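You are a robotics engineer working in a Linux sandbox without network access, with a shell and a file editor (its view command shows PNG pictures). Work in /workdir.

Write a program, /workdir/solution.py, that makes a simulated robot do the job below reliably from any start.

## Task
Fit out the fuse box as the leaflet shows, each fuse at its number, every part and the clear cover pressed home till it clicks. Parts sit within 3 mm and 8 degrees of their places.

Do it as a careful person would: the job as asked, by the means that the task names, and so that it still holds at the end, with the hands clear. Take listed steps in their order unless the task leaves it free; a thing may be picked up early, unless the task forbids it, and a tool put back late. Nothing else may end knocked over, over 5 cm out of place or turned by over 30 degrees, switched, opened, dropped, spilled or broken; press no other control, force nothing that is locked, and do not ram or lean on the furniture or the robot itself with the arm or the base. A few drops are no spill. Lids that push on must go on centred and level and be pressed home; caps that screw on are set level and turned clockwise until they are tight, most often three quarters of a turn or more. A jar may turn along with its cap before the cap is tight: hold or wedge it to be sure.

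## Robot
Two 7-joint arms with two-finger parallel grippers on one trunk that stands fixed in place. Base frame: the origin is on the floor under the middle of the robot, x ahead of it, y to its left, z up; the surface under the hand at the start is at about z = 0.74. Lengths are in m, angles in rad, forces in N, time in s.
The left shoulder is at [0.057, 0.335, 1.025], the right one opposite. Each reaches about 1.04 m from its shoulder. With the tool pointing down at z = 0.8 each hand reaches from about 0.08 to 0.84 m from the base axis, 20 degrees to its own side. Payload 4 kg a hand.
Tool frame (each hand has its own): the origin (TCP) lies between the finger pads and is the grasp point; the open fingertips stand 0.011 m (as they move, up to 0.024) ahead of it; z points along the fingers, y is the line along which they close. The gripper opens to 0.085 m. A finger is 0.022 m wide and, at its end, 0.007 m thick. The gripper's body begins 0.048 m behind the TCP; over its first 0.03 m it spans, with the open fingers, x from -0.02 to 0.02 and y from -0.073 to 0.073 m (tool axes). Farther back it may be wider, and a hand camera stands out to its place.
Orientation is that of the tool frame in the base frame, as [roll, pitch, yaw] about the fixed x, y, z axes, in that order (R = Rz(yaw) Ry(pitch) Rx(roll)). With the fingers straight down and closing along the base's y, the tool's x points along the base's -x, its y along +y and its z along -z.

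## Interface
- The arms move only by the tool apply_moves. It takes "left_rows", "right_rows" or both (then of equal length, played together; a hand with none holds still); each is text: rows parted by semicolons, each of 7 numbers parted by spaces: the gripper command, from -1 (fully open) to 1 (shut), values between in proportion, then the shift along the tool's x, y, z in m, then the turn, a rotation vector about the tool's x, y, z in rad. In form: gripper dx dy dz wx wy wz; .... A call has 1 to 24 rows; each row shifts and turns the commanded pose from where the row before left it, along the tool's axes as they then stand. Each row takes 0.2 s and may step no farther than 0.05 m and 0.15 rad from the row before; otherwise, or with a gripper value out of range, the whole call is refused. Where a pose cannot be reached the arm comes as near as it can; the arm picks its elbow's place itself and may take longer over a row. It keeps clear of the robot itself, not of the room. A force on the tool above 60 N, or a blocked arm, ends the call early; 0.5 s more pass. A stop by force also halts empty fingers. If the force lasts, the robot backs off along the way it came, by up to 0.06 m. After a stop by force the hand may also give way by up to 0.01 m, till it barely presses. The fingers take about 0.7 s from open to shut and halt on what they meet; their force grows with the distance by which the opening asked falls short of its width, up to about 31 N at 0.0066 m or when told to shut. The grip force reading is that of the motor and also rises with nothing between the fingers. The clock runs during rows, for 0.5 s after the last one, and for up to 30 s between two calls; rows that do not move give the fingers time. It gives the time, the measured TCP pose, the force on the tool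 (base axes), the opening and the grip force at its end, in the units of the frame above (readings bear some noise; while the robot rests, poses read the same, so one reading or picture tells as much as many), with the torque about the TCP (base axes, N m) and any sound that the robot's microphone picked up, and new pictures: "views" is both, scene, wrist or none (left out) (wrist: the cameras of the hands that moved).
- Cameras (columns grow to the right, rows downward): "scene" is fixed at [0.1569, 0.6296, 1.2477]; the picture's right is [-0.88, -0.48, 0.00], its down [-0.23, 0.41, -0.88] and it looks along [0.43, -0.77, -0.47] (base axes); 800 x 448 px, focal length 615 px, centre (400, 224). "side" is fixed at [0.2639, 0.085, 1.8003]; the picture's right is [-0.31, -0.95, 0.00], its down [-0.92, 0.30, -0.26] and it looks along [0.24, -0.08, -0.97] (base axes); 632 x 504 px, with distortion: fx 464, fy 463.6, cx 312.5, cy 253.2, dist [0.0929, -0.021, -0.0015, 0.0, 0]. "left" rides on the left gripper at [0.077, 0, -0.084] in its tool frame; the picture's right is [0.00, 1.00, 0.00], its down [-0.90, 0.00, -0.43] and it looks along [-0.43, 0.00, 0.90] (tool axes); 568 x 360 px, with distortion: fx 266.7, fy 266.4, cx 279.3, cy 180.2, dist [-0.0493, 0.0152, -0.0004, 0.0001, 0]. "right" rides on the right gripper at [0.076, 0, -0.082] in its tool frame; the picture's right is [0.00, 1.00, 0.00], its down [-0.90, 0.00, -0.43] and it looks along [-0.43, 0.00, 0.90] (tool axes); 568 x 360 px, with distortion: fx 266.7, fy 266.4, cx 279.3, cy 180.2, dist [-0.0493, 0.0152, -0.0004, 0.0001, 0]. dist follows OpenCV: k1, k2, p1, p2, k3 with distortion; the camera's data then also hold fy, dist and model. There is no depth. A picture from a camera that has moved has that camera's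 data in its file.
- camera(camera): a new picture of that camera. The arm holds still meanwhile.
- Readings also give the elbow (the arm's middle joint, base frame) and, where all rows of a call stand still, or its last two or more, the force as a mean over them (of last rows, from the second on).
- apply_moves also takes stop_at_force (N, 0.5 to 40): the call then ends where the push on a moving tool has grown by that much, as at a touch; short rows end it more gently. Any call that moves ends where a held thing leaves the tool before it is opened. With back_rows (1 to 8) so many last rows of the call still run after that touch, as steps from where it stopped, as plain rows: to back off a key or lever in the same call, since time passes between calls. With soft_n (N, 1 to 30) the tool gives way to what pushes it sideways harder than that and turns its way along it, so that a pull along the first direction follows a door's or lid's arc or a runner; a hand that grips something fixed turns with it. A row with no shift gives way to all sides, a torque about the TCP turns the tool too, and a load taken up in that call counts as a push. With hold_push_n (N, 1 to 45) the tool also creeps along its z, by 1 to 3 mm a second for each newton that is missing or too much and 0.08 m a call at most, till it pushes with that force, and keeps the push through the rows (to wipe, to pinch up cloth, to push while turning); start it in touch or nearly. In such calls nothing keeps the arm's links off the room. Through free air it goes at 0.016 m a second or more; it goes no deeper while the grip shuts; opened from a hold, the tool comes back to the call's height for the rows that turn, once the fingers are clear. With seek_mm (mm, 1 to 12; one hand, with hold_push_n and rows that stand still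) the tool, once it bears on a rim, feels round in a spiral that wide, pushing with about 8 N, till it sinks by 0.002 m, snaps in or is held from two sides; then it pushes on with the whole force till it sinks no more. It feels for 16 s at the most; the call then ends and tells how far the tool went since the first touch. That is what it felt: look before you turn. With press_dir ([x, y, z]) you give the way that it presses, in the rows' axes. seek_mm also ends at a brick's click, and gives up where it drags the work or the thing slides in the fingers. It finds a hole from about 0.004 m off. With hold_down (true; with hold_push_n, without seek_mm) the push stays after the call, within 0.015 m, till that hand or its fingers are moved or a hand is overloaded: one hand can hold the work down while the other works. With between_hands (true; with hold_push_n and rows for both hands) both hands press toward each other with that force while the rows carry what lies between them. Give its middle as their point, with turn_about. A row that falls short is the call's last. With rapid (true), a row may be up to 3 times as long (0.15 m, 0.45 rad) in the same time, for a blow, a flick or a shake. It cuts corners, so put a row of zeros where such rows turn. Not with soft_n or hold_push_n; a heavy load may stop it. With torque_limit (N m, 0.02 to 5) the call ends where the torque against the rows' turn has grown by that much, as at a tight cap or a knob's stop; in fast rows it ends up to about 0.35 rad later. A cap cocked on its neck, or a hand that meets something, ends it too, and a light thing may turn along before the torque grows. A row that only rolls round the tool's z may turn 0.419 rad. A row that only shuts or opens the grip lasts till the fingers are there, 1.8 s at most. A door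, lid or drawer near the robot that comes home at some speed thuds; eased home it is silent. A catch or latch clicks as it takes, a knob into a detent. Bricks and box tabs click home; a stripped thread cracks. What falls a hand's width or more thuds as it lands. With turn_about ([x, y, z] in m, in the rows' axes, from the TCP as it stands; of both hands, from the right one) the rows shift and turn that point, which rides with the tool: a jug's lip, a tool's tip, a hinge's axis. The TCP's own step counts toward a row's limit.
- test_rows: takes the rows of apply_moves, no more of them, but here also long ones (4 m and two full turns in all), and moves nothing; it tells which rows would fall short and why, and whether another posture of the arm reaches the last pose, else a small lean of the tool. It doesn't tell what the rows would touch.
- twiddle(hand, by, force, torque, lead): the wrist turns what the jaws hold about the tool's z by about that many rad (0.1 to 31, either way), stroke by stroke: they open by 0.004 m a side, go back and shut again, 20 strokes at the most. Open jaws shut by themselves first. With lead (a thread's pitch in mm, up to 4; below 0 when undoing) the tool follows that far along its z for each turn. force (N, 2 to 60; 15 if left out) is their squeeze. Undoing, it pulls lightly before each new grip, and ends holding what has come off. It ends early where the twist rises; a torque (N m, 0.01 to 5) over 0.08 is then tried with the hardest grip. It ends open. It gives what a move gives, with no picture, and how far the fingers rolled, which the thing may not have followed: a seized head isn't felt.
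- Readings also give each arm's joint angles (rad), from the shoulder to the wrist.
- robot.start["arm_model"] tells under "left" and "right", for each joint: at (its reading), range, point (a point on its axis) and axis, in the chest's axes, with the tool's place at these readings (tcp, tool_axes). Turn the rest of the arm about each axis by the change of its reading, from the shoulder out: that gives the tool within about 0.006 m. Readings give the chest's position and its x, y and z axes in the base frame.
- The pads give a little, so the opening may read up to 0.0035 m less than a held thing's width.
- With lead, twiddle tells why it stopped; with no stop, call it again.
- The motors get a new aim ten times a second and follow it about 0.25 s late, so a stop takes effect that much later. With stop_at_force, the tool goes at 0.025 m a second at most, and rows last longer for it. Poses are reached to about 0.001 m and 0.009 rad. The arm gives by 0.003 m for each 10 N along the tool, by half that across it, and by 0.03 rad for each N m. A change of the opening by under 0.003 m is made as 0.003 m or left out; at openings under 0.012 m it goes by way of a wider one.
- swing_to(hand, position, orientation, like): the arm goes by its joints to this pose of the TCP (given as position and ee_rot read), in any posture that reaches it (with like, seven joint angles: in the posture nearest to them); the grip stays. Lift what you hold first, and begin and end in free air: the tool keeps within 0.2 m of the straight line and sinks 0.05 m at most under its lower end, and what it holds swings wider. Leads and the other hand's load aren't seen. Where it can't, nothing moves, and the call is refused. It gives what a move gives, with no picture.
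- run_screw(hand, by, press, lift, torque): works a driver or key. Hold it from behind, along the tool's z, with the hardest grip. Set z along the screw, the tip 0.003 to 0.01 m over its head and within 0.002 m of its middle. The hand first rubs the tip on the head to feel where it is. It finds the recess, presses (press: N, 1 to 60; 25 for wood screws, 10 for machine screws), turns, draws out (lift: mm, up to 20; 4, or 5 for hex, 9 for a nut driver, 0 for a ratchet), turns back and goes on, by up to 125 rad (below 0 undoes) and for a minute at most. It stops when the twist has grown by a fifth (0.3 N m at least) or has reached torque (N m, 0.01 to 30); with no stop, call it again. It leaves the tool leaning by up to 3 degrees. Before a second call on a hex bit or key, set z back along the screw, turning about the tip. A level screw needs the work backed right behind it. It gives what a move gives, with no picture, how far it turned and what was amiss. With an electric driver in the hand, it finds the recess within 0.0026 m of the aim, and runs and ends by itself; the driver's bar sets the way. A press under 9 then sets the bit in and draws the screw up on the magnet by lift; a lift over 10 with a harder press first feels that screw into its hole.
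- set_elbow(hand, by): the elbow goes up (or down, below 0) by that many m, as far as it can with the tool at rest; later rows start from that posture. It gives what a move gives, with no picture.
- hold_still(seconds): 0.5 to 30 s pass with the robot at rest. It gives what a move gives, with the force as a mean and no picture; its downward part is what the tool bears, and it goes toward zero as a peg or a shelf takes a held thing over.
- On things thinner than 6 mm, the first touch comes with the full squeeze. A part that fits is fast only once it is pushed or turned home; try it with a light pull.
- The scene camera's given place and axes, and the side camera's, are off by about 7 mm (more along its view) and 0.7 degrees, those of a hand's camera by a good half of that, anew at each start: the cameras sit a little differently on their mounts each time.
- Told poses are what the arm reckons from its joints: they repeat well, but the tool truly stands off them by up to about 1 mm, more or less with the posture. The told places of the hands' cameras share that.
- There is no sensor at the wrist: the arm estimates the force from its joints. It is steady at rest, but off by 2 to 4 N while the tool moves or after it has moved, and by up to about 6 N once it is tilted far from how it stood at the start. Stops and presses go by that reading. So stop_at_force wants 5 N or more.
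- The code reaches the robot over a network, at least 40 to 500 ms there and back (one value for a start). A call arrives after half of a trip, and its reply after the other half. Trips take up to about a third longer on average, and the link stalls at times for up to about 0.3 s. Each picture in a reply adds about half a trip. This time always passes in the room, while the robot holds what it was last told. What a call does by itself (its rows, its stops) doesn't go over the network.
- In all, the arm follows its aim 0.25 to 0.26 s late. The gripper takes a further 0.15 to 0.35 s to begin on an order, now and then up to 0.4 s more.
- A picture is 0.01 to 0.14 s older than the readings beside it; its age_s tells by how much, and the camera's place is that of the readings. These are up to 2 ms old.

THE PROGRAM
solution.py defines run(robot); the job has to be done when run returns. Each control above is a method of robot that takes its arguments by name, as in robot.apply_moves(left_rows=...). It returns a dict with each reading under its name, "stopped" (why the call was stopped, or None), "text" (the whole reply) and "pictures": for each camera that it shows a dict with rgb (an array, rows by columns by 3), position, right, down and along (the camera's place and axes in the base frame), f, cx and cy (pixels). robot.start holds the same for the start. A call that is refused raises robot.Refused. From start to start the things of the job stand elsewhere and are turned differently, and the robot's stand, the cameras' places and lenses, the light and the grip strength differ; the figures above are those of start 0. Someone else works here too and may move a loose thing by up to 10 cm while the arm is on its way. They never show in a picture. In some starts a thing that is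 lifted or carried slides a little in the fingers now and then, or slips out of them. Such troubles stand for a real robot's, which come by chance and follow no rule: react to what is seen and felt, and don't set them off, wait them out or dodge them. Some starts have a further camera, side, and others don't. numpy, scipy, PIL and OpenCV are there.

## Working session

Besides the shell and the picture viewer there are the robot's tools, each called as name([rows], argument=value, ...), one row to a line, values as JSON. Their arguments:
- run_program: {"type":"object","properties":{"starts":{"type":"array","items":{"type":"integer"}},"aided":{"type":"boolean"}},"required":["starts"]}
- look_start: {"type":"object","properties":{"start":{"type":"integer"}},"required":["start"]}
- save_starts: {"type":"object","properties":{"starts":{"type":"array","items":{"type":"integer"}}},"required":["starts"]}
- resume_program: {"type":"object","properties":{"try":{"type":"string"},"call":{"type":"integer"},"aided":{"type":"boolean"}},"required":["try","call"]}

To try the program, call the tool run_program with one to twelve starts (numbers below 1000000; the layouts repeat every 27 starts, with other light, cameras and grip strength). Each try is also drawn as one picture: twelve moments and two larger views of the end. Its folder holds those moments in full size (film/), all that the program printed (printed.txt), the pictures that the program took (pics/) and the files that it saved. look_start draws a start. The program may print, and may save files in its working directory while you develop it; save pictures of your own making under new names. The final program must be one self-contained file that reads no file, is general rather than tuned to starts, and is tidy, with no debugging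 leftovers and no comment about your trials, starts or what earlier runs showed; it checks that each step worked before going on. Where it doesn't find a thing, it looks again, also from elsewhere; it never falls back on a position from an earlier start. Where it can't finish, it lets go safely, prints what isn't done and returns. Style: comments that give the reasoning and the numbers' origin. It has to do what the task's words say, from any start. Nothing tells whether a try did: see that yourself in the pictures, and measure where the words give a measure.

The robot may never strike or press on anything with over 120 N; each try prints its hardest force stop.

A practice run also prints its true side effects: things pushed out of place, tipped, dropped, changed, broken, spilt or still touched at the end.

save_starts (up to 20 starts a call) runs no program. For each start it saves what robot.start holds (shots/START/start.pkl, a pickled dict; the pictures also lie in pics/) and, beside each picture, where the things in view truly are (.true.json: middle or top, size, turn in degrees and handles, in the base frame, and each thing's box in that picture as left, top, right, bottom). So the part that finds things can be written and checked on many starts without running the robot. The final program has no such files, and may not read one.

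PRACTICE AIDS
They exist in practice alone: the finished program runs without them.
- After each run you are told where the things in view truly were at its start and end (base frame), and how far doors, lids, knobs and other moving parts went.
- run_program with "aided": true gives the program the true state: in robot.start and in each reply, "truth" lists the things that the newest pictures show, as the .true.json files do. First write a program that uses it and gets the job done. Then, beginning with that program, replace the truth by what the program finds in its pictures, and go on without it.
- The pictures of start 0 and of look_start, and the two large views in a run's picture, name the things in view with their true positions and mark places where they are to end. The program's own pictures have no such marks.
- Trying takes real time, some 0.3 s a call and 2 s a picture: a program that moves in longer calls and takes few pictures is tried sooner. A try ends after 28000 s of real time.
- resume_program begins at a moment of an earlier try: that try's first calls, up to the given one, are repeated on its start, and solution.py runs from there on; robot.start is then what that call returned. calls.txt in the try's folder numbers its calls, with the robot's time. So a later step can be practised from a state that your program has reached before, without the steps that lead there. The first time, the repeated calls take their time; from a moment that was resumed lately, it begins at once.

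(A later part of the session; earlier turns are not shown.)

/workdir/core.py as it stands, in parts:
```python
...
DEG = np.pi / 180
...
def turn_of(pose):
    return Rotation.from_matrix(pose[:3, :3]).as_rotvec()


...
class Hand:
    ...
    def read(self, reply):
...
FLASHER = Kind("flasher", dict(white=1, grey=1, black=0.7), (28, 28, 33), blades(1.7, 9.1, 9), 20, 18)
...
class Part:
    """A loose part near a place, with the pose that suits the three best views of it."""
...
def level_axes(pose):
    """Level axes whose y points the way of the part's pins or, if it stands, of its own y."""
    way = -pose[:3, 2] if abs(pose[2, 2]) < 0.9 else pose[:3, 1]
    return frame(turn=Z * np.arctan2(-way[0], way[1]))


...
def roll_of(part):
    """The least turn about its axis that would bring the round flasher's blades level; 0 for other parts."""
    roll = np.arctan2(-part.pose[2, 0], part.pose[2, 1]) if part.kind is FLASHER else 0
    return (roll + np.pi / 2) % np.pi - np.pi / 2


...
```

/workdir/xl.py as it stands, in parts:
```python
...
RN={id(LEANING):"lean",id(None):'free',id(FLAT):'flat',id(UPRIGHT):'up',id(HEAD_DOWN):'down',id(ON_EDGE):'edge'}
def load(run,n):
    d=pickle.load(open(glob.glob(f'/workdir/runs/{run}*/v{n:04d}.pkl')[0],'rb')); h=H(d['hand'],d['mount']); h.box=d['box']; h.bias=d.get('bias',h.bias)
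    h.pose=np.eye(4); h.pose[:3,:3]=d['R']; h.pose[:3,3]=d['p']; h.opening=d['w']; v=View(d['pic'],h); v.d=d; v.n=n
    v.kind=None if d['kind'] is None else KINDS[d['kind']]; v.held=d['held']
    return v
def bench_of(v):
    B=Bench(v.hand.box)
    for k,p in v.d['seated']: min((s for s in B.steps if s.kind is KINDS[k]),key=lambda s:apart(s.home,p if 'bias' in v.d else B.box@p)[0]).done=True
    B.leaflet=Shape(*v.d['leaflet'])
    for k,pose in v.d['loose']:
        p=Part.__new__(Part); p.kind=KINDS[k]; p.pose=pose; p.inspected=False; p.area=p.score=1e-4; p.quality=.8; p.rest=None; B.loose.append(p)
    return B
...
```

```bash
cd /workdir && cat > tmp/f5.py <<'E'
from xl import *
import re,sys
for d in sorted(glob.glob(f'/workdir/runs/{sys.argv[1]}_start*')):
    run=os.path.basename(d); L=open(d+'/log.txt').read().split('\n'); lk=[]; cnt=0
    for l in L:
        if l[:1].isdigit() and re.search(r'inspect look',l): lk.append(int(l.split()[0]))
        m=re.search(r'inspected .* -> flasher \[(.*?)\] (.*)',l)
        if m and cnt<2:
            cnt+=1; c=np.array(m[1].split(),float)/1e3; vs=[load(run,n) for n in lk[-3:]]; B=bench_of(vs[-1])
            B.loose=[q for q in B.loose if np.linalg.norm(q.middle-c)>.02]
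            p=Part(FLASHER,c,vs,B,True)
            print(run,'old',m[2],'| new',RN[id(p.rest)],'head %.0f q %.2f roll %.0f'%(turn_of(level_axes(p.pose))[2]/DEG,p.quality,roll_of(p)/DEG),'d %.1f'%(np.linalg.norm(p.middle-c)*1e3),flush=True)
E
export OMP_NUM_THREADS=1 OPENBLAS_NUM_THREADS=1; (python tmp/f5.py 046 > tmp/f5a.txt 2>&1 & python tmp/f5.py 048 > tmp/f5b.txt 2>&1; wait); cat tmp/f5a.txt tmp/f5b.txt
```

```text
046_start191 old flat head 122 cant 1 q 0.87 cr 0 roll -66 | new flat head 123 q 0.87 roll -66 d 0.3
046_start191 old flat head -15 cant 0 q 0.87 cr 0 roll -46 | new flat head -15 q 0.87 roll -49 d 0.2
046_start195 old flat head 31 cant 0 q 0.90 cr 0 roll 6 | new flat head 31 q 0.89 roll -2 d 0.1
046_start195 old flat head -7 cant 0 q 0.88 cr 0 roll 15 | new flat head -7 q 0.87 roll 16 d 0.5
046_start196 old flat head -46 cant 0 q 0.90 cr 0 roll 3 | new flat head -46 q 0.90 roll -3 d 0.3
046_start198 old flat head 136 cant 0 q 0.90 cr 0 roll -0 | new flat head 136 q 0.89 roll 1 d 0.3
046_start198 old flat head -14 cant 2 q 0.90 cr 0 roll -23 | new flat head -13 q 0.89 roll -24 d 0.2
046_start199 old free head -160 cant 2 q 0.86 cr 1 roll 2 | new free head -159 q 0.86 roll 2 d 0.1
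046_start199 old flat head -14 cant 0 q 0.86 cr 0 roll -11 | new flat head -15 q 0.86 roll -13 d 0.4
046_start206 old flat head -130 cant 6 q 0.91 cr 0 roll 1 | new flat head -133 q 0.89 roll 4 d 1.4
046_start206 old flat head -13 cant 1 q 0.87 cr 0 roll -14 | new flat head -14 q 0.87 roll -14 d 0.4
046_start207 old flat head 123 cant 0 q 0.90 cr 0 roll -5 | new flat head 122 q 0.89 roll -2 d 0.2
046_start207 old flat head -15 cant 1 q 0.89 cr 0 roll 6 | new flat head -16 q 0.89 roll 14 d 0.2
046_start208 old flat head 151 cant 0 q 0.85 cr 0 roll -7 | new flat head 151 q 0.85 roll -6 d 0.1
046_start208 old flat head -16 cant 3 q 0.90 cr 0 roll 4 | new flat head -15 q 0.89 roll 2 d 0.2
046_start212 old flat head -67 cant 1 q 0.87 cr 0 roll 2 | new flat head -67 q 0.86 roll 5 d 0.3
046_start212 old flat head -15 cant 2 q 0.86 cr 0 roll -7 | new flat head -14 q 0.86 roll -10 d 0.6
046_start222 old flat head 32 cant 0 q 0.88 cr 0 roll -1 | new flat head 32 q 0.88 roll -0 d 0.2
046_start222 old flat head -5 cant 1 q 0.88 cr 0 roll -5 | new flat head -6 q 0.87 roll -4 d 0.2
046_start239 old flat head -68 cant 0 q 0.87 cr 0 roll 2 | new flat head -68 q 0.87 roll 4 d 0.1
046_start239 old flat head -15 cant 2 q 0.86 cr 0 roll 13 | new flat head -15 q 0.85 roll 13 d 0.3
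046_start249 old flat head 32 cant 0 q 0.89 cr 0 roll -3 | new flat head 32 q 0.88 roll -1 d 0.1
046_start249 old flat head -5 cant 0 q 0.89 cr 0 roll -10 | new flat head -5 q 0.88 roll -11 d 0.1
048_start1580 old flat head -33 cant 0 q 0.89 cr 0 roll -1 | new flat head -34 q 0.89 roll 3 d 1.2
048_start1580 old flat head -14 cant 0 q 0.90 cr 0 roll -11 | new flat head -14 q 0.89 roll -11 d 0.2
048_start1581 old flat head -36 cant 0 q 0.87 cr 0 roll 4 | new flat head -37 q 0.86 roll 4 d 0.1
048_start1581 old flat head -14 cant 3 q 0.90 cr 0 roll 12 | new flat head -14 q 0.89 roll 12 d 0.3
048_start1582 old flat head 98 cant 1 q 0.90 cr 0 roll 28 | new flat head 97 q 0.89 roll 30 d 0.0
048_start1582 old flat head -13 cant 6 q 0.89 cr 0 roll 36 | new flat head -14 q 0.88 roll 33 d 0.8
048_start1584 old flat head 122 cant 0 q 0.89 cr 0 roll 0 | new flat head 122 q 0.89 roll -0 d 0.0
048_start1584 old flat head -16 cant 1 q 0.89 cr 0 roll -19 | new flat head -17 q 0.89 roll -15 d 0.3
048_start1585 old flat head 152 cant 0 q 0.86 cr 0 roll -3 | new flat head 152 q 0.86 roll -5 d 0.1
048_start1586 old free head 139 cant 6 q 0.84 cr 1 roll -50 | new free head 140 q 0.84 roll -48 d 0.3
048_start1586 old flat head -13 cant 1 q 0.88 cr 0 roll -29 | new flat head -13 q 0.88 roll -30 d 0.1
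048_start1587 old flat head -5 cant 0 q 0.90 cr 0 roll -1 | new flat head -5 q 0.90 roll -1 d 0.1
048_start1587 old flat head -13 cant 3 q 0.87 cr 0 roll 16 | new flat head -14 q 0.87 roll 16 d 0.3
048_start1588 old flat head 87 cant 1 q 0.86 cr 0 roll -40 | new flat head 88 q 0.85 roll -40 d 0.2
048_start1588 old flat head -13 cant 1 q 0.89 cr 0 roll -39 | new flat head -14 q 0.88 roll -38 d 0.7
048_start1589 old flat head -66 cant 0 q 0.86 cr 0 roll 4 | new flat head -66 q 0.86 roll 5 d 0.2
048_start1589 old flat head -15 cant 1 q 0.86 cr 0 roll 3 | new flat head -14 q 0.86 roll 3 d 0.6
048_start1590 old flat head 75 cant 0 q 0.87 cr 0 roll -0 | new flat head 75 q 0.86 roll 0 d 0.1
048_start1590 old flat head -15 cant 2 q 0.88 cr 0 roll 13 | new flat head -15 q 0.88 roll 11 d 0.2
048_start1591 old flat head 33 cant 1 q 0.89 cr 0 roll 3 | new flat head 35 q 0.88 roll 3 d 0.1
048_start1591 old flat head -16 cant 1 q 0.87 cr 0 roll -7 | new flat head -16 q 0.86 roll -12 d 0.3
048_start206 old flat head -133 cant 0 q 0.91 cr 0 roll 7 | new flat head -133 q 0.90 roll -1 d 0.3
048_start206 old flat head -14 cant 2 q 0.87 cr 0 roll -8 | new flat head -14 q 0.86 roll -8 d 0.3
```

```bash
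cd /workdir && cat src/b_hand.py
```

```text
# ---------------------------------------------------------------- the robot

FULL_OPENING = 0.085
ROW_SHIFT, ROW_TURN = 0.048, 0.148      # just inside the limits of one row
WRIST_TO_TCP, ARM_REACH = 0.3095, (0.30, 0.722)      # from the arm model; the reach is shoulder to wrist
CAMERA = frame((0.0765, 0, -0.083), -Y * 25.5 * DEG)     # in the tool frame; its z is the line of sight
PAD_HALF_WIDTH, TIP_THICKNESS = 0.011, 0.007
SAG = 65 * DEG      # left to itself, the arm may swing its elbow down; at some 110 degrees it meets the table
NO_PART = 2 * MM        # no part is this thin, wherever it is held
# Pressing down, the arm gives by 0.6 mm for each newton, and also yields away from its shoulder by
# 0.27 of that. A push that is steered as much toward the shoulder puts no side load on the part.
GIVE, STEER = 0.6 * MM, 0.27


def pointing_down(at, yaw, lean=0.0):
    """A tool pose. Yaw 0 has the camera on the robot's side; a lean above 0 tips the hand toward
    its camera, so that the camera sinks."""
    return frame(at, Z * yaw) @ frame(turn=Y * (np.pi - lean))


def looking_at(target, distance, yaw, lean):
    """The tool pose whose camera has the target in the middle of its picture."""
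    tool = pointing_down((0, 0, 0), yaw, lean)
    return shifted(tool, target - place(tool @ CAMERA, Z * distance))


def tip_reach(opening):
    """How far the fingertips stand ahead of the TCP. Each finger rides on a 57.5 mm link, which
    gives the 11 mm (open) and 24 mm (shut) of the data sheet."""
    return np.sqrt(0.0575 ** 2 - (opening / 2 - 0.0056) ** 2) - 0.033


def finger_shape(opening, narrowest=None):
    """The room that the fingers take between two openings, measured in pictures from the other hand."""
    narrowest = opening if narrowest is None else narrowest
    inner, outer, tip = narrowest / 2 / MM, opening / 2 / MM, tip_reach(narrowest) / MM
    links = [(11, 0, 7.5, -38, 0), (8, 7, 13, -38, -5), (14, 0, 14, -55, -28), (18, 0, 34, -65, -40)]
    return Shape.spans(*[((-x, x), (side * (inner + y0), side * (outer + y1)), (tip + z0, tip + z1))
                         for x, y0, y1, z0, z1 in links for side in (-1, 1)],
                       *[((-20, 20), (side * inner, side * 75), (-95, tip - 62)) for side in (-1, 1)])


PALM = Shape.spans(((-20, 20), (-42, 42), (-100, -48)))
HAND_BODY = PALM + Shape.spans(((-38, 38), (-38, 38), (-310, -98)),     # wrist
                               ((-57, -30), (-18, 18), (-120, -79)),    # plug
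                               ((38, 82), (-46, 46), (-163, -138)),     # the arm's own sensor head
                               ((61, 99), (-20, 20), (-117, -83)))      # camera


def tipping(pose, way):
    """The least turn that brings the tool to point this way."""
    axis = np.cross(pose[:3, 2], way)
    return unit(axis) * np.arctan2(np.linalg.norm(axis), pose[:3, 2] @ way)


def raised(pose, height, upright):
    """The pose lifted to that height, if it is lower, and if asked tipped to point straight down."""
    middle = pose[:3, 3]
    return frame(np.maximum(middle, (-9, -9, height)), tipping(pose, -Z) * upright) @ shifted(pose, -middle)


def sweep(a, b, long_way=False):
    """Poses a row apart from a to b: the TCP goes straight while the tool tips over and rolls."""
    tip = tipping(a, b[:3, 2])
    roll = turn_of(inverse(frame(turn=tip) @ a) @ b)[2]
    roll -= long_way * np.copysign(2 * np.pi, roll)
    count = int(max(np.hypot(roll, np.linalg.norm(tip)) / ROW_TURN, apart(a, b)[0] / ROW_SHIFT) * 1.01 + 0.999)
    shares = np.arange(1, count + 1)[:, None] / count
    poses = frame(turn=tip * shares) @ a @ frame(turn=Z * roll * shares)
    poses[:, :3, 3] = a[:3, 3] + (b[:3, 3] - a[:3, 3]) * shares
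    return list(poses)


class Arm:
    """An arm's joints. They may take many postures for one pose of the tool, and which one they end
    in depends on the way there, so each way is played through beforehand."""

    EASY = np.array([-0.43, 0.3, 0, 1.7, 0, 1.14, 0])       # turned outward, elbow up, tool down, all stops far

    def __init__(self, model, chest):
        self.readings, self.points = np.array(model["at"]), np.add(model["point"], chest)
        self.axes, (self.low, self.high) = unit(np.array(model["axis"])), np.transpose(model["range"])
        self.tool = frame(np.add(model["tcp"], chest), turn_of(np.transpose(model["tool_axes"])))

    def posed(self, joints):
        """The tool's pose, its Jacobian, and how far the elbow has swung off the top of its circle."""
        turns = frame(self.points, self.axes * (joints - self.readings)[:, None]) @ frame(-self.points)
        links = np.array(list(itertools.accumulate(turns, np.matmul)))
        axes, points = ((links[:, :3, :3] @ vectors[..., None])[..., 0] for vectors in (self.axes, self.points))
        tool, points = links[-1] @ self.tool, points + links[:, :3, 3]
        shoulder, elbow, wrist = points[1::2]
        sag = np.arccos(np.clip(np.dot(*unit(np.cross(wrist - shoulder, [elbow - shoulder, Z]))), -1, 1))
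        return tool, np.c_[np.cross(axes, tool[:3, 3] - points), axes].T, sag

    def after(self, joints, path, most_sag=SAG):
        """The joints at the path's end, if they move as little as they can, like the robot's.
        None where they fall behind or the elbow sinks too low."""
        for goal in path:
            for _ in range(3):
                tool, jacobian, sag = self.posed(joints)
                miss, free = np.r_[goal[:3, 3] - tool[:3, 3], turn_of(goal @ inverse(tool))], np.ones(7, bool)
                for _ in range(2):      # a joint at its stop leaves the work to the others
                    usable = jacobian * free
                    aim = joints + usable.T @ np.linalg.solve(usable @ usable.T + 0.02 ** 2 * np.eye(6), miss)
                    free &= (self.low < aim) & (aim < self.high)
                joints = np.clip(aim, self.low, self.high)
            if np.linalg.norm(miss) > 0.02 or sag > most_sag:
                return None
        return joints

    def strain(self, joints, *paths):
        """How near to their stops (some 3 rad away) the joints end on each of these paths in turn."""
        total = 0
        for path in paths:
            joints = self.after(joints, path)
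            if joints is None:
                return np.inf
            total += (((joints - self.EASY) / 3) ** 4).sum()
        return total


class Setback(Exception):
    """A step did not work out and has to start over. Where a part was lost, its kind and place are given."""

    def __init__(self, message, lost=None):
        super().__init__(message)
        self.lost = lost


class Hand:
    """One arm with its gripper and camera."""

    def __init__(self, robot, name):
        self.robot, self.name = robot, name
        self.side = 1 if name == "left" else -1
        self.shoulder = np.array([0.057, 0.335 * self.side, 1.025])
        self.arm = Arm(robot.start["arm_model"][name], robot.start["chest position"])
        self.rest = self.arm.posed(Arm.EASY)[0]     # clear of the other arm's work
        self.bias = np.zeros(3)         # by how much this arm's reckoning differs from the right one's
        self.mount = np.zeros(6)        # the camera's true pose against its told one
        self.asked = FULL_OPENING
        self.kind, self.held = None, None       # what it holds, and the pose of that in the tool frame
        self.taken_at = None            # the tool's pose when it took hold of that
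        self.clicked = False            # a catch was heard to take, and not heard to let go since
        self.pops = []                  # where it was when a catch was heard to let go
        self.lead = np.zeros(3)         # how far a push has left the commanded pose ahead of the true one
        self.read(robot.start)

    def read(self, reply):
        self.reply = reply
        self.pose = frame(reply[self.name + "_position"] - self.bias,
                          Rotation.from_euler("xyz", reply[self.name + "_ee_rot"]).as_rotvec())
        self.opening, self.joints = reply[self.name + "_gripper_width"], np.array(reply[self.name + "_joint angles"])
        for sound in re.findall(r"snap|pop", " ".join(re.findall(r"heard:.*", reply["text"]))):
            self.clicked = sound == "snap"
            self.pops += [self.pose[:3, 3]] * (sound == "pop")

    def order(self, control, **arguments):
        """Calls one of the robot's controls, and sees whether the hand still holds what it held."""
        try:
            self.read(getattr(self.robot, control)(**arguments))
        except self.robot.Refused as refusal:
            raise Setback(f"the {self.name} arm refused: {refusal}") from refusal
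        if self.kind and (self.opening < NO_PART or "left the tool" in str(self.reply["stopped"])):
            lost, self.kind, self.held = (self.kind, (self.pose @ self.held)[:3, 3]), None, None
            raise Setback("it slipped out of the fingers", lost)

    def shape(self):
        if self.kind:
            return finger_shape(self.opening) + HAND_BODY + self.kind.shape.moved(self.held)
        return finger_shape(max(self.opening, self.asked), min(self.opening, self.asked)) + HAND_BODY

    def in_reach(self, poses, margin=0.0):
        span = np.linalg.norm(poses[..., :3, 3] - poses[..., :3, 2] * WRIST_TO_TCP - self.shoulder, axis=-1)
        return (ARM_REACH[0] + margin < span) & (span < ARM_REACH[1] - margin)

    def rows(self, poses):
        """The rows that lead from the measured pose through these poses."""
        grip = np.clip(1 - 2 * self.asked / FULL_OPENING, -1, 1)
        steps = inverse(np.array([self.pose, *poses[:-1]])) @ poses
        return [" ".join(f"{value:.6f}" for value in (grip, *step[:3, 3], *turn_of(step))) for step in steps]

    def move(self, *goals, opening=None, step=ROW_SHIFT, **options):
        """Goes through the goals in straight lines. Gives False where a touch that was asked for ended it."""
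        self.asked = self.asked if opening is None else min(opening, FULL_OPENING)
        poses = [self.pose]
        for goal in goals or [self.pose]:
            last = poses[-1]
            count = int(max(np.divide(apart(last, goal), (step, ROW_TURN)))) + 1
            poses += [between(last, goal, (k + 1) / count) for k in range(count)]
        rows = self.rows(poses[1:])
        for first in range(0, len(rows), 24):
            self.order("apply_moves", **{self.name + "_rows": "; ".join(rows[first:first + 24])}, **options)
            if self.reply["stopped"]:
                self.lead = np.zeros(3)
                if not options:
                    raise Setback(f"the {self.name} arm stopped: {self.reply['stopped']}")
                return False
        return True

    def rise(self, by):
        """Goes straight up. After a push, the commanded pose first comes back to the true one."""
        eased, self.lead = shifted(self.pose, -self.lead), np.zeros(3)
        self.move(eased, shifted(eased, Z * by))

    def let_go(self, rise):
        self.kind = self.held = None
        self.move(opening=self.opening + 2 * 4 * MM)
        self.rise(rise)

    def draw_up(self, by):
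        """Lifts what it holds. A part that is wedged in is worked to and fro along its blades, which walks
        it out by 0.3 mm a stroke. The pull stays light for long, since a weak grip slides from 14 N on."""
        bottom = self.pose[2, 3]
        if not self.move(shifted(self.pose, Z * 0.012), step=2.5 * MM, stop_at_force=11):
            way = 0.012 * (self.pose @ self.held)[:3, 0] * (1, 1, 0)       # the arm gives, so this is some 15 N
            for force, stroke in [(10, 0 * way)] + [(force, way) for force in [10] * 12 + [14, 14, 20, 28, 35]]:
                self.move(*[shifted(self.pose, side * stroke) for side in (1, 1, 1, -1, -1, -1) * 3 + (0,)],
                          hold_push_n=force, press_dir=self.pose[2, :3].tolist())
                if self.pose[2, 3] > bottom + 0.014:
                    break
            else:
                self.let_go(by)
                raise Setback("it is wedged in")
        self.rise(max(0, bottom + by - self.pose[2, 3]))

    def touch_down(self, tool, *on_the_way, farther=5 * MM):
        """Sinks to the pose and a little farther, till the fingertips or what they hold meet something:
        a touch gives the height more exactly than the arm's reckoning does. Gives whether it got that low."""
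        for _ in range(3):      # friction in the joints may pass for a touch
            self.move(*on_the_way, shifted(tool, -Z * farther), step=2 * MM, stop_at_force=6)
            if self.pose[2, 3] < tool[2, 3] + 2 * MM:
                break
        return self.pose[2, 3] < tool[2, 3] + 3.5 * MM

    def push(self, force, *goals, steer=STEER):
        """Presses down with this force, on the spot or along the goals."""
        way = unit(-Z + steer * unit((self.shoulder - self.pose[:3, 3]) * (1, 1, 0)))
        self.lead = way * force * GIVE
        self.move(*(goals or [self.pose] * 6), step=2.5 * MM, hold_push_n=force,
                  press_dir=(way @ self.pose[:3, :3]).tolist())

    def can_follow(self, path):
        """Asks the robot whether its joints allow the path."""
        picks = np.unique(np.linspace(0, len(path) - 1, 24).round().astype(int))
        rows = "; ".join(self.rows([path[k] for k in picks]))
        return "every row is in reach" in self.robot.test_rows(**{self.name + "_rows": rows})["text"]

    def paths(self, goal, obstacles):
        """Ways to the goal that clear the obstacles, each as low as it can be. The tool may roll either way
        round, and may stand upright in between, which leads the wrist back out of a backward bend."""
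        shape = self.shape()
        # The arm lags and cuts corners, so it gets 20 mm of room wherever its ends have as much.
        room = shape.gaps([self.pose, goal], obstacles, 0.021).min() - MM
        leaning = max(self.pose[2, 2], goal[2, 2]) > -np.cos(35 * DEG)
        for upright, long_way in itertools.product({False, leaning}, (False, True)):
            for height in (0, 0.84, 0.88, 0.93, 1.0)[int(upright):]:
                up, over = (raised(pose, height, upright) for pose in (self.pose, goal))
                path = sweep(self.pose, up) + sweep(up, over, long_way) + sweep(over, goal) or [goal]
                if shape.gaps(path, obstacles, 0.021).min() >= room:
                    yield path
                    break

    def reach(self, goal, obstacles, then=()):
        """Takes the easiest clear path that the joints allow, with the poses that are to follow it.
        Gives whether the hand arrived."""
        if not self.in_reach(np.array([goal, *then])).all():
            return False
        if self.arm.posed(self.joints)[2] > SAG:
            self.untwist()
        plans = [(self.arm.strain(self.joints, path, then) + len(path) / 50, path)
                 for path in self.paths(goal, obstacles)]
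        for cost, path in sorted(plans, key=lambda plan: plan[0]):
            if cost < np.inf and self.can_follow([*path, *then]):
                # The robot may move its joints otherwise than foreseen, so the rest is played through anew.
                while path and self.arm.after(self.joints, path, SAG + 15 * DEG) is not None:
                    self.move(*path[:16])
                    path = path[16:]
                return self.at(goal)
        return False

    def at(self, goal):
        distance, angle = apart(self.pose, goal)
        return distance < 0.012 and angle < 0.06

    def untwist(self):
        """Swings to its resting place in the easy posture, from a height that clears all on the table.
        The robot refuses swings that stray far from the straight line, so it goes in stages."""
        if not self.at(self.rest):
            self.move(shifted(self.pose, (-0.05, 0, max(0, 1.0 - self.pose[2, 3]))))
        stages = int(np.abs(self.joints - Arm.EASY).max() / 1.2) + 1
        for joints in np.linspace(self.joints, Arm.EASY, stages + 1)[1:]:
            tool = self.arm.posed(joints)[0]
            self.order("swing_to", hand=self.name, position=tool[:3, 3].tolist(), like=joints.tolist(),
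                       orientation=Rotation.from_matrix(tool[:3, :3]).as_euler("xyz").tolist())

    def park(self, obstacles):
        """Goes to its resting place, and untwists the arm where that has wound itself up."""
        there = self.at(self.rest) or self.reach(self.rest, obstacles)
        if not there or np.abs(self.joints - Arm.EASY).max() > 0.5:
            self.untwist()

    def look(self):
        return View(self.robot.camera(camera=self.name)["pictures"][self.name], self)
```

```bash
cd /workdir && cat dev.py | sed -n 1,140p; grep -n "put_in/insert\|pick/take\|green" runs/048_start1588/log.txt | sed -n 1,400p | grep -n -B3 -A25 "green" | sed -n 1,80p | cut -c1-170
```

```text
# development harness: logs every robot call to log.txt, pickles the views, keeps the tool's output short
import os
os.environ.setdefault('OMP_NUM_THREADS','1'); os.environ.setdefault('OPENBLAS_NUM_THREADS','1')
import sys,pickle,time,traceback,builtins,re
import core
from core import *
KINDS=[*FUSES.values(), BLACK_RELAY, WHITE_RELAY, FLASHER, IGNITER, DIODE, COVER]
cv2.setNumThreads(1)
np.set_printoptions(suppress=True,precision=1,linewidth=200)
S=dict(n=0,F=None,clock=0,t0=time.time())
def log(*a):
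    with open('log.txt','a') as f: builtins.print(*a,file=f)
def say(*a): log(f"## {S['n']} t={S['clock']:.0f} cpu={time.process_time():.0f} real={time.time()-S['t0']:.0f}",*a)
core.print=say
def where():
    return '/'.join(f.name for f in traceback.extract_stack() if f.filename.endswith('core.py') and f.name not in('run','fit_out','attempt','persist','seat','move','order','view_from','view_of','<genexpr>','arrive','reach','look'))
class Proxy:
    def __init__(s,r): s.r=r; s.start=r.start; s.Refused=r.Refused
    def __getattr__(s,name):
        def call(**k):
            S['n']+=1
            try: r=getattr(s.r,name)(**k)
            except s.r.Refused as e: log(S['n'],where(),name,'REFUSED',str(e)[:200]); raise
            F=S['F']
            if name=='test_rows':
                if 'every row' not in r['text']: log(S['n'],where(),'no:',r['text'][:110].replace('\n','|'))
                return r
            S['clock']=r.get('clock',S['clock'])
            if S['clock']>S.get('cap',2600): raise RuntimeError('time cap')
            hn=k.get('hand') or k.get('camera') or ('left' if 'left_rows' in k else 'right'); h=getattr(F,hn)
            if name=='camera':
                B=F.bench or Bench(np.eye(4))
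                pickle.dump(dict(pic=r['pictures'][hn],p=h.pose[:3,3],R=h.pose[:3,:3],w=h.opening,hand=hn,mount=h.mount.copy(),box=F.bench and F.bench.box,bias=h.bias,held=h.held,kind=h.kind and KINDS.index(h.kind),where=where(),truth=r.get('truth'),
                    seated=[(KINDS.index(s.kind),s.home) for s in B.seated],loose=[(KINDS.index(p.kind),p.pose) for p in B.loose],leaflet=(B.leaflet.poses,B.leaflet.halves)),open(f"v{S['n']:04d}.pkl",'wb'))
                t=''
                if h.kind and r.get('truth'):
                    T=r['truth']; T=T['things'] if isinstance(T,dict) else T; P=h.pose@h.held; c=place(P,-Z*h.kind.pin_length/2)
                    q=min(T,key=lambda q:np.linalg.norm(q['centre']-c),default=None)
                    if q: t=f"truth-model {(q['centre']-c)*1e3} {q['name']} yaw {q.get('yaw')} tilt {q.get('tilt')} | model yaw {np.arctan2(P[1,0],P[0,0])/DEG:.0f} tilt {np.arccos(P[2,2].clip(-1,1))/DEG:.0f}"
                log(S['n'],where(),'look',t); return r
            opt={a:b for a,b in k.items() if a in('stop_at_force','hold_push_n')}
            heard=[l for l in r['text'].split('\n') if 'heard' in l]
            p=np.array(r[hn+'_position'])*1e3; extra=''
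            if h.kind and ('insert' in where()):
                P=frame(p/1e3,Rotation.from_euler('xyz',r[hn+'_ee_rot']).as_rotvec())@h.held; extra=f"foot {place(inverse(F.bench.box)@P,-Z*h.kind.height/2)*1e3}"
            log(S['n'],f"{S['clock']:.0f}s",where(),hn[0],name if name!='apply_moves' else len(k[hn+'_rows'].split(';')),*opt.values(),p,f"w{r[hn+'_gripper_width']*1e3:.1f}",'F',np.array(r[hn+'_wrist_force']).round(),extra,*heard,(r['stopped'] or '')[8:90],
                f"{np.array(r[hn+'_joint angles'])} el {r[hn+'_elbow'][2]:.2f}" if any(f.name in('reach','untwist') for f in traceback.extract_stack()) else '')
            return r
        return call
_init=Fitter.__init__
def init(self,robot): _init(self,robot); S['F']=self
Fitter.__init__=init
RN={id(LEANING):'lean',id(None):'free',id(FLAT):'flat',id(UPRIGHT):'up',id(HEAD_DOWN):'down',id(ON_EDGE):'edge'}
def desc(p): return f"{p.kind.name} {p.middle*1e3} {RN[id(p.rest)]} head {turn_of(level_axes(p.pose))[2]/DEG:.0f} cant {cant(p.kind,p.pose)/DEG:.0f} q {p.quality:.2f} cr {int(p.crowded)}"+(f" roll {roll_of(p)/DEG:.0f}" if p.kind is FLASHER else '')
_notice=Bench.notice
def notice(self,views,*a,**k):
    old=list(self.loose); _notice(self,views,*a,**k)
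    for p in old:
        if p not in self.loose: log('   gone',desc(p))
    for p in self.loose:
        if p not in old: log('   new',desc(p))
Bench.notice=notice
_track=Part.track
def track(self,view,bench):
    b=self.pose; r=_track(self,view,bench); log('   track',r,desc(self),'moved',(self.middle-b[:3,3])*1e3,f'{apart(b,self.pose)[1]/DEG:.1f}'); return r
Part.track=track
_settle=Bench.settle
def settle(self,part,views):
    r=_settle(self,part,views); log('   inspected',part.kind.name,'->',r and desc(r)); return r
Bench.settle=settle
_fg=core.fetching_grips
def gdesc(part,T,o):
    l=inverse(level_pose(part))@T; a=np.abs(l[:3,1]).argmax()
    return f"axis {a} off {np.arccos(min(1,abs(l[a,1])))/DEG:.0f} lean {np.arccos(min(1,-T[2,2]))/DEG:.0f} tilt {np.arcsin(T[2,1])/DEG:.0f} open {o*1e3:.0f} tiplow {finger_shape(o).moved(T).corners()[:,2].min()*1e3:.1f} aside {place(inverse(T),part.middle)[0]*1e3:.0f}"
def fg(part,hand,*a):
    t=time.process_time(); G=_fg(part,hand,*a); S['G']=G; log('   grips',hand.name,len(G),G and f'{G[0][0]:.1f} '+gdesc(part,*G[0][1:]),f'{time.process_time()-t:.1f}s'); return G
core.fetching_grips=fg
_appr=Fitter.approach
def appr(self,hand,part,grips):
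    T=_appr(self,hand,part,grips)
    if T is not None: log('   chosen',gdesc(part,T,hand.asked),'at',(T[:3,3]+hand.bias)*1e3)
    return T
Fitter.approach=appr
_fr=Fitter.first_reached
def fr(self,hand,options):
    r=_fr(self,hand,options)
    if r is not None and hand.kind and len(options[0])==3 and hand.kind in S.get('drop',[]):
        kind=hand.kind; S['drop'].remove(kind); rng=S.setdefault('rng',np.random.default_rng(start_no()))
        a,b=options[r][:2]; foot=lambda T:place(inverse(self.bench.box)@T@hand.held,-Z*kind.height/2)
        u=rng.uniform(); goal=shifted(b,X*rng.uniform(-.03-foot(b)[0],0)*(u<.75))
        hand.move(goal); 
        if u>.9: hand.move(shifted(goal,-Z*.022))
        say('DROP',kind.name,foot(hand.pose)*1e3); at=(hand.pose@hand.held)[:3,3]; hand.let_go(.05)
        if kind in S.get('views',[]):
            T=hand.robot.camera(camera='right')['truth']; T=T['things'] if isinstance(T,dict) else T
            T=[t for t in T if t['name'].endswith(kind.name)]
            c=min((np.array(t['centre']) for t in T),key=lambda c:np.linalg.norm(c-at),default=at)
            for yaw,lean in((-180,-25),(-270,10),(-90,-55),(0,10),(-180,10)): self.view_of(hand,c,.18,yaw,lean)
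        raise Setback('dropped on purpose',(kind,at))
    return r
Fitter.first_reached=fr
_tick=Bench.tick
def tick(self,step): _tick(self,step); say(step.kind.name,'is home')
Bench.tick=tick
def fetch_only(self,steps=None):
    if steps is not None: return []
    B=self.bench; odd=[p for p in B.loose if not p.lies_free and p.quality>.65 and p.middle[0]>.45 and p.kind is not COVER]; missing=[]
    for p in odd:
        kind=p.kind; at=p.middle.copy()
        def step():
            self.last_seen[kind]=at
            cands=[q for q in B.loose if q.kind is kind and np.linalg.norm(q.middle-at)<.09]
            if not cands: B.notice(self.survey_view(at[:2]),wanted=kind); cands=[q for q in B.loose if q.kind is kind and np.linalg.norm(q.middle-at)<.09]
            if not cands: return False
            q=min(cands,key=lambda q:np.linalg.norm(q.middle-at))
            if q.needs_a_look:
                self.inspect(q); cands=[r for r in B.loose if r.kind is kind and r.inspected and np.linalg.norm(r.middle-q.middle)<.03]
                if not cands: return False
                q=cands[0]
            d=desc(q); self.fetch(q); say('fetched',d); return True
        if not self.persist(kind.name,step): say('MISSING',kind.name)
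    return []
def start_no(): return int(os.getcwd().split('start')[-1])
def main(robot,steps=None):
    if steps is not None:
        ns=Fitter.next_step
        def next_step(self,allowed):
            for k,s in enumerate(self.bench.steps):
                if k not in steps: s.attempts=99
            return next((s for s in self.bench.steps if not s.done and s.attempts<allowed),None)
        Fitter.next_step=next_step
    try: core.run(Proxy(robot))
    except Exception: say(traceback.format_exc()); builtins.print(traceback.format_exc()[-400:])
    say('end')
def resumed(robot,run,n):
    """A Fitter in the state that the try had at its picture n."""
    import glob
    P=Proxy(robot); m=pickle.load(open('/workdir/runs/036_start0/ik.pkl','rb')); P.start=dict({'arm_model':m['model'],'chest position':m['chest']},**P.start)
    F=Fitter(P); S['n']=n
    fs=[f for f in sorted(glob.glob(f'/workdir/runs/{run}/v*.pkl')) if int(f[-8:-4])<=n]
1:81:   new green 30 A fuse [571.7 276.8 742.6] flat head -175 cant 0 q 0.91 cr 0
2-117:131 205s put_in/pick/take r 1 [412.4 119.4 761.5] w22.8 F [ 1. -2. -1.]   
3-118:132 207s put_in/pick/take/draw_up r 5 11 [411.2 119.6 772.8] w22.4 F [-0. -0. -2.]   
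4-119:133 209s put_in/pick/take/draw_up/rise r 2 [411.6 121.  806.4] w22.4 F [ 1. -1. -1.]   
5-120:135 213s put_in/insert/first_reached r 16 [430.8  45.5 835.7] w22.4 F [ 2.  0. -2.] foot [-111.    83.3   33.1]  [-0.1  0.9 -0.9  2.   0.6  0.2 -1.9] el 1.30
6-121:136 215s put_in/insert/first_reached r 5 [436.1  23.1 844.4] w22.4 F [ 1.  0. -4.] foot [-110.7   56.3   39.2]  [-0.   0.8 -0.8  1.9  0.3  0.4 -2.3] el 1.33
7-122:138 217s put_in/insert r 4 [615.2  21.8 844.3] w22.4 F [-0. -1. -1.] foot [68.4 55.1 39. ]  [-0.   1.1 -0.8  1.2  0.3  0.8 -2.1] el 1.24
8-123:139 218s put_in/insert r 3 10 [614.1  22.9 818.2] w22.4 F [ 0. -1. -2.] foot [67.2 56.2 12.9]  
9-124:140 219s put_in/insert r 1 [614.1  22.8 818.1] w22.4 F [ 0. -2. -2.] foot [67.2 56.1 12.8]  
10-125:141 221s put_in/insert/push r 6 7 [615.7  23.  814.1] w22.4 F [-1. -1.  7.] foot [68.9 56.5  8.8]  
11-126:142 223s put_in/insert/push r 6 20 [615.1  22.6 808.6] w22.4 F [-1. -1. 20.] foot [68.8 56.5  3.5] heard: snap  
12-161:173 272s put_in/pick/take r 1 [391.4 140.3 761.6] w22.8 F [ 2.  0. -2.]   
13-162:174 273s put_in/pick/take/draw_up r 5 11 [390.9 140.9 772.8] w22.8 F [ 1. -2. -3.]   
14-163:175 274s put_in/pick/take/draw_up/rise r 2 [390.3 140.1 806.2] w22.8 F [ 2. -0. -2.]   
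15-164:177 279s put_in/insert/first_reached r 16 [426.4  24.  835.5] w22.8 F [ 0.  1. -1.] foot [-115.5   61.5   34.3]  [-0.1  0.8 -0.8  2.   0.2  0.1 -1.5] el 1.32
16-165:178 280s put_in/insert/first_reached r 5 [436.7 -13.8 843.7] w22.8 F [ 0. -1. -2.] foot [-110.3   19.3   39.8]  [-0.   0.7 -0.7  1.9 -0.1  0.4 -1.9] el 1.35
17-166:180 282s put_in/insert r 4 [614.5 -12.3 842.8] w22.8 F [-2.  0. -3.] foot [67.8 20.9 38.9]  [ 0.   1.  -0.6  1.3 -0.   0.8 -1.9] el 1.27
18-167:181 284s put_in/insert r 3 10 [614.5 -13.3 816.9] w22.8 F [-2. -1. -2.] foot [67.5 20.1 13. ]  
19-168:182 285s put_in/insert r 1 [614.5 -13.3 816.8] w22.8 F [-2. -1. -2.] foot [67.5 20.1 12.9]  
20-169:183 287s put_in/insert/push r 6 7 [614.9 -12.9 812. ] w22.8 F [-2. -2.  6.] foot [68.1 20.6  8.2]  
21-170:184 289s put_in/insert/push r 6 20 [614.9 -13.3 807.6] w22.8 F [ 1. -1. 20.] foot [68.4 20.5  3.9] heard: snap  
22-207:217 343s put_in/pick/take r 1 [411.3 120.1 761.4] w22.4 F [ 1. -3.  7.]   
23-208:218 345s put_in/pick/take/draw_up r 5 11 [410.  120.5 768.9] w22.4 F [ 1. -1. -2.]   
24-209:219 346s put_in/pick/take/draw_up/rise r 2 [409.5 119.9 806.9] w22.4 F [-0.  0. -1.]   
25-210:221 350s put_in/insert/first_reached r 16 [430.4  -9.  834. ] w22.4 F [ 1.  0. -3.] foot [-111.7   28.5   32.7]  [-0.3  0.9 -1.   2.1  0.8  0.2 -2. ] el 1.29
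26-211:222 352s put_in/insert/first_reached r 5 [437.3 -49.2 843. ] w22.4 F [ 1.  0. -3.] foot [-109.5  -16.2   39. ]  [-0.3  0.8 -1.   2.   0.5  0.4 -2.4] el 1.31
--
69-479:489 782s put_in/insert r 1 [ 546.5 -129.8  812.4] w18.4 F [-1.  1. -2.] foot [ -0.  -97.2  12.4]  
70-480:490 784s put_in/insert/push r 6 7 [ 546.8 -130.   807. ] w18.4 F [-1.  0.  7.] foot [  0.4 -97.3   7.1]  
71-481:491 785s put_in/insert/push r 6 18 [ 546.5 -130.3  802.8] w18.4 F [ 0. -1. 20.] foot [  0.3 -97.3   3. ] heard: snap  
72:497:   track True green 30 A fuse [572.  277.6 742.6] flat head -173 cant 0 q 0.91 cr 0 moved [0.3 0.8 0. ] 2.1
73:511:   new green 30 A fuse [415.3 141.1 742.6] flat head -15 cant 0 q 0.95 cr 0
74:519:   track True green 30 A fuse [415.6 140.3 742.6] flat head -14 cant 0 q 0.95 cr 0 moved [ 0.2 -0.8  0. ] 1.5
75-523:531 851s put_in/pick/take r 1 [410.3 120.8 761.9] w19.6 F [ 1.  0. -1.]   
76-524:532 852s put_in/pick/take/draw_up r 5 11 [410.  121.3 772.9] w19.6 F [ 1. -0. -2.]   
77-525:533 853s put_in/pick/take/draw_up/rise r 2 [409.8 121.7 807.1] w19.6 F [ 0. -0. -0.]   
78-526:535 858s put_in/insert/first_reached r 16 [430.8  42.3 828.6] w19.2 F [ 0.  2. -1.] foot [-116.4   82.9   33.1]  [-0.   0.8 -0.7  2.  -0.4  0.1 -1. ] el 1.32
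79-527:536 860s put_in/insert/first_reached r 6 [436.9  18.4 834.8] w19.2 F [-0.  0. -2.] foot [-109.9   56.1   37.1]  [ 0.2  0.7 -0.4  1.9 -0.6  0.4 -1.5] el 1.36
80:528:537 put_in/insert look truth-model [-0.   2.9 -1.2] green thirty amp fuse yaw -89.0 tilt 6 | model yaw 180 tilt 0
81-529:539 861s put_in/insert r 3 [547.   17.6 834.8] w19.2 F [ 1.  1. -2.] foot [ 0.1 55.7 37.2]  [ 0.2  0.8 -0.3  1.5 -0.5  0.7 -1.6] el 1.32
82-530:540 863s put_in/insert r 3 10 [546.   17.9 809.1] w19.2 F [ 1. -0. -1.] foot [-1.  56.  11.5]  
83-531:541 864s put_in/insert r 1 [546.5  17.3 808.2] w19.2 F [ 0.  0. -2.] foot [-0.3 55.4 10.6]  
84-532:542 866s put_in/insert/push r 6 7 [546.7  17.5 807. ] w19.2 F [-2. -2.  7.] foot [-0.  55.7  9.5]  
85-533:543 868s put_in/insert/push r 6 14 [546.7  17.2 806.8] w19.2 F [-2. -2. 15.] foot [ 0.  55.7  9.5]  
86-534:544 871s put_in/insert/wiggle/push r 13 14 [546.8  17.1 806.7] w19.2 F [-2. -1. 15.] foot [ 0.2 55.6  9.4]  
87-535:545 872s put_in/insert/rise r 2 [546.1  17.6 811.4] w19.2 F [ 0. -1. -3.] foot [-0.8 55.8 13.8]  
88-536:546 873s put_in/insert r 1 10 [545.8  18.5 809. ] w19.2 F [ 2. -0. -2.] foot [-0.9 56.5 11.3]  
89-537:547 874s put_in/insert r 1 [544.6  18.9 808.2] w19.2 F [ 2.  0. -1.] foot [-2.2 56.9 10.5]  
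90-538:548 876s put_in/insert/push r 6 7 [545.1  19.  806.8] w19.2 F [ 0. -0.  6.] foot [-1.9 57.2  9.2]  
91-539:549 878s put_in/insert/push r 6 14 [545.1  18.7 806.3] w19.6 F [-1. -2. 15.] foot [-1.8 57.1  8.9]  
92-540:550 881s put_in/insert/wiggle/push r 13 14 [545.2  15.8 805. ] w19.6 F [-3. -6. 17.] foot [-1.7 54.2  7.6]  
93-541:551 882s put_in/insert/rise r 2 [544.5  17.9 810.9] w19.6 F [ 1. -1. -3.] foot [-2.4 56.  13.3]  
94-542:552 883s put_in/insert r 1 10 [547.   17.  809.3] w19.6 F [ 1.  0. -2.] foot [ 0.1 55.1 11.7]  
95-543:553 884s put_in/insert r 1 [546.9  17.4 808.3] w19.6 F [ 1.  2. -1.] foot [-0.  55.5 10.7]  
96-544:554 886s put_in/insert/push r 6 7 [548.   16.7 805.4] w19.6 F [-2. -2.  7.] foot [ 1.2 54.8  7.8]  
97-545:555 888s put_in/insert/push r 6 14 [548.   13.7 798.2] w0.0 F [ 1. -4.  9.] foot [ 1.4 51.6  0.4]  
98:546:## 555 t=888 cpu=112 real=1378 green 30 A fuse: it slipped out of the fingers
99:548:## 556 t=889 cpu=112 real=1380 green 30 A fuse: the right arm stopped: stopped in row 2 (right hand): the held thing left the tool; the commanded pose is now the m
100:554:## 563 t=900 cpu=112 real=1393 green 30 A fuse: it did not click home
101:558:   new green 30 A fuse [565.9  85.7 752.6] flat head -54 cant 0 q 0.94 cr 1
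102:567:   inspected green 30 A fuse -> green 30 A fuse [564.9  85.4 754.5] free head -55 cant 10 q 0.91 cr 1
103:574:   track True green 30 A fuse [565.   85.7 754.5] free head -55 cant 10 q 0.91 cr 1 moved [0.1 0.3 0. ] 0.0
104:580:## 589 t=944 cpu=118 real=1447 green 30 A fuse: the fingers did not close on it as planned
105:593:   inspected green 30 A fuse -> None
106:933:## 1045 t=1675 cpu=154 real=2197 green 30 A fuse: it is not to be found
107-972:1084 1746s put_in/pick/take r 1 [412.3 124.  761.6] w19.6 F [ 1. -0. -2.]   
108-973:1085 1748s put_in/pick/take/draw_up r 5 11 [411.4 124.  773.5] w19.6 F [ 0.  2. -2.]   
109-974:1086 1749s put_in/pick/take/draw_up/rise r 2 [411.6 123.7 806.6] w19.6 F [-1.  0. -2.]   
110-975:1088 1753s put_in/insert/first_reached r 16 [431.2  31.5 827.6] w19.6 F [ 1.  0. -2.] foot [-116.    71.6   32.7]  [-0.   0.8 -0.7  2.  -0.3  0.1 -1. ] el 1.32
111-976:1089 1755s put_in/insert/first_reached r 5 [436.3   2.1 834.2] w19.6 F [-0.  2. -1.] foot [-110.6   40.1   37.6]  [ 0.2  0.7 -0.4  1.9 -0.6  0.4 -1.5] el 1.36
112-977:1090 put_in/insert look truth-model [-0.3 -0.  -0.7] blue fifteen amp fuse yaw -90.0 tilt 2 | model yaw -180 tilt 0
113-978:1092 1756s put_in/insert r 3 [547.6   1.9 833.3] w19.6 F [ 1.  1. -1.] foot [ 0.5 39.9 36.5]  [ 0.2  0.8 -0.3  1.6 -0.5  0.7 -1.6] el 1.32
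114-979:1093 1758s put_in/insert r 3 10 [546.    2.2 807.8] w19.6 F [ 0.  1. -0.] foot [-0.7 40.1 10.9]  
115-980:1094 1759s put_in/insert r 1 [546.    2.5 808.3] w19.6 F [ 1.  0. -2.] foot [-0.9 40.7 11.7]  
116-981:1095 1761s put_in/insert/push r 6 7 [547.5   1.8 803.4] w19.6 F [ 0. -0.  7.] foot [ 0.7 40.2  6.9]  
117-982:1096 1763s put_in/insert/push r 6 14 [547.4   1.9 798.5] w19.6 F [ 1.  3. 11.] foot [ 0.6 40.3  2.1] heard: snap  
118-1030:1144 1840s put_in/pick/take r 1 [413.3 122.2 761.6] w19.6 F [1. 1. 1.]   
119-1031:1145 1842s put_in/pick/take/draw_up r 5 11 [413.4 121.5 773.2] w19.6 F [ 1.  1. -2.]   
120-1032:1146 1843s put_in/pick/take/draw_up/rise r 2 [413.2 122.2 806.8] w19.6 F [ 1.  1. -2.]   
121-1033:1148 1847s put_in/insert/first_reached r 16 [431.5  19.  827.2] w19.6 F [ 1.  2. -1.] foot [-116.3   59.2   32.6]  [-0.1  0.8 -0.8  2.  -0.1  0.1 -1.2] el 1.31
```

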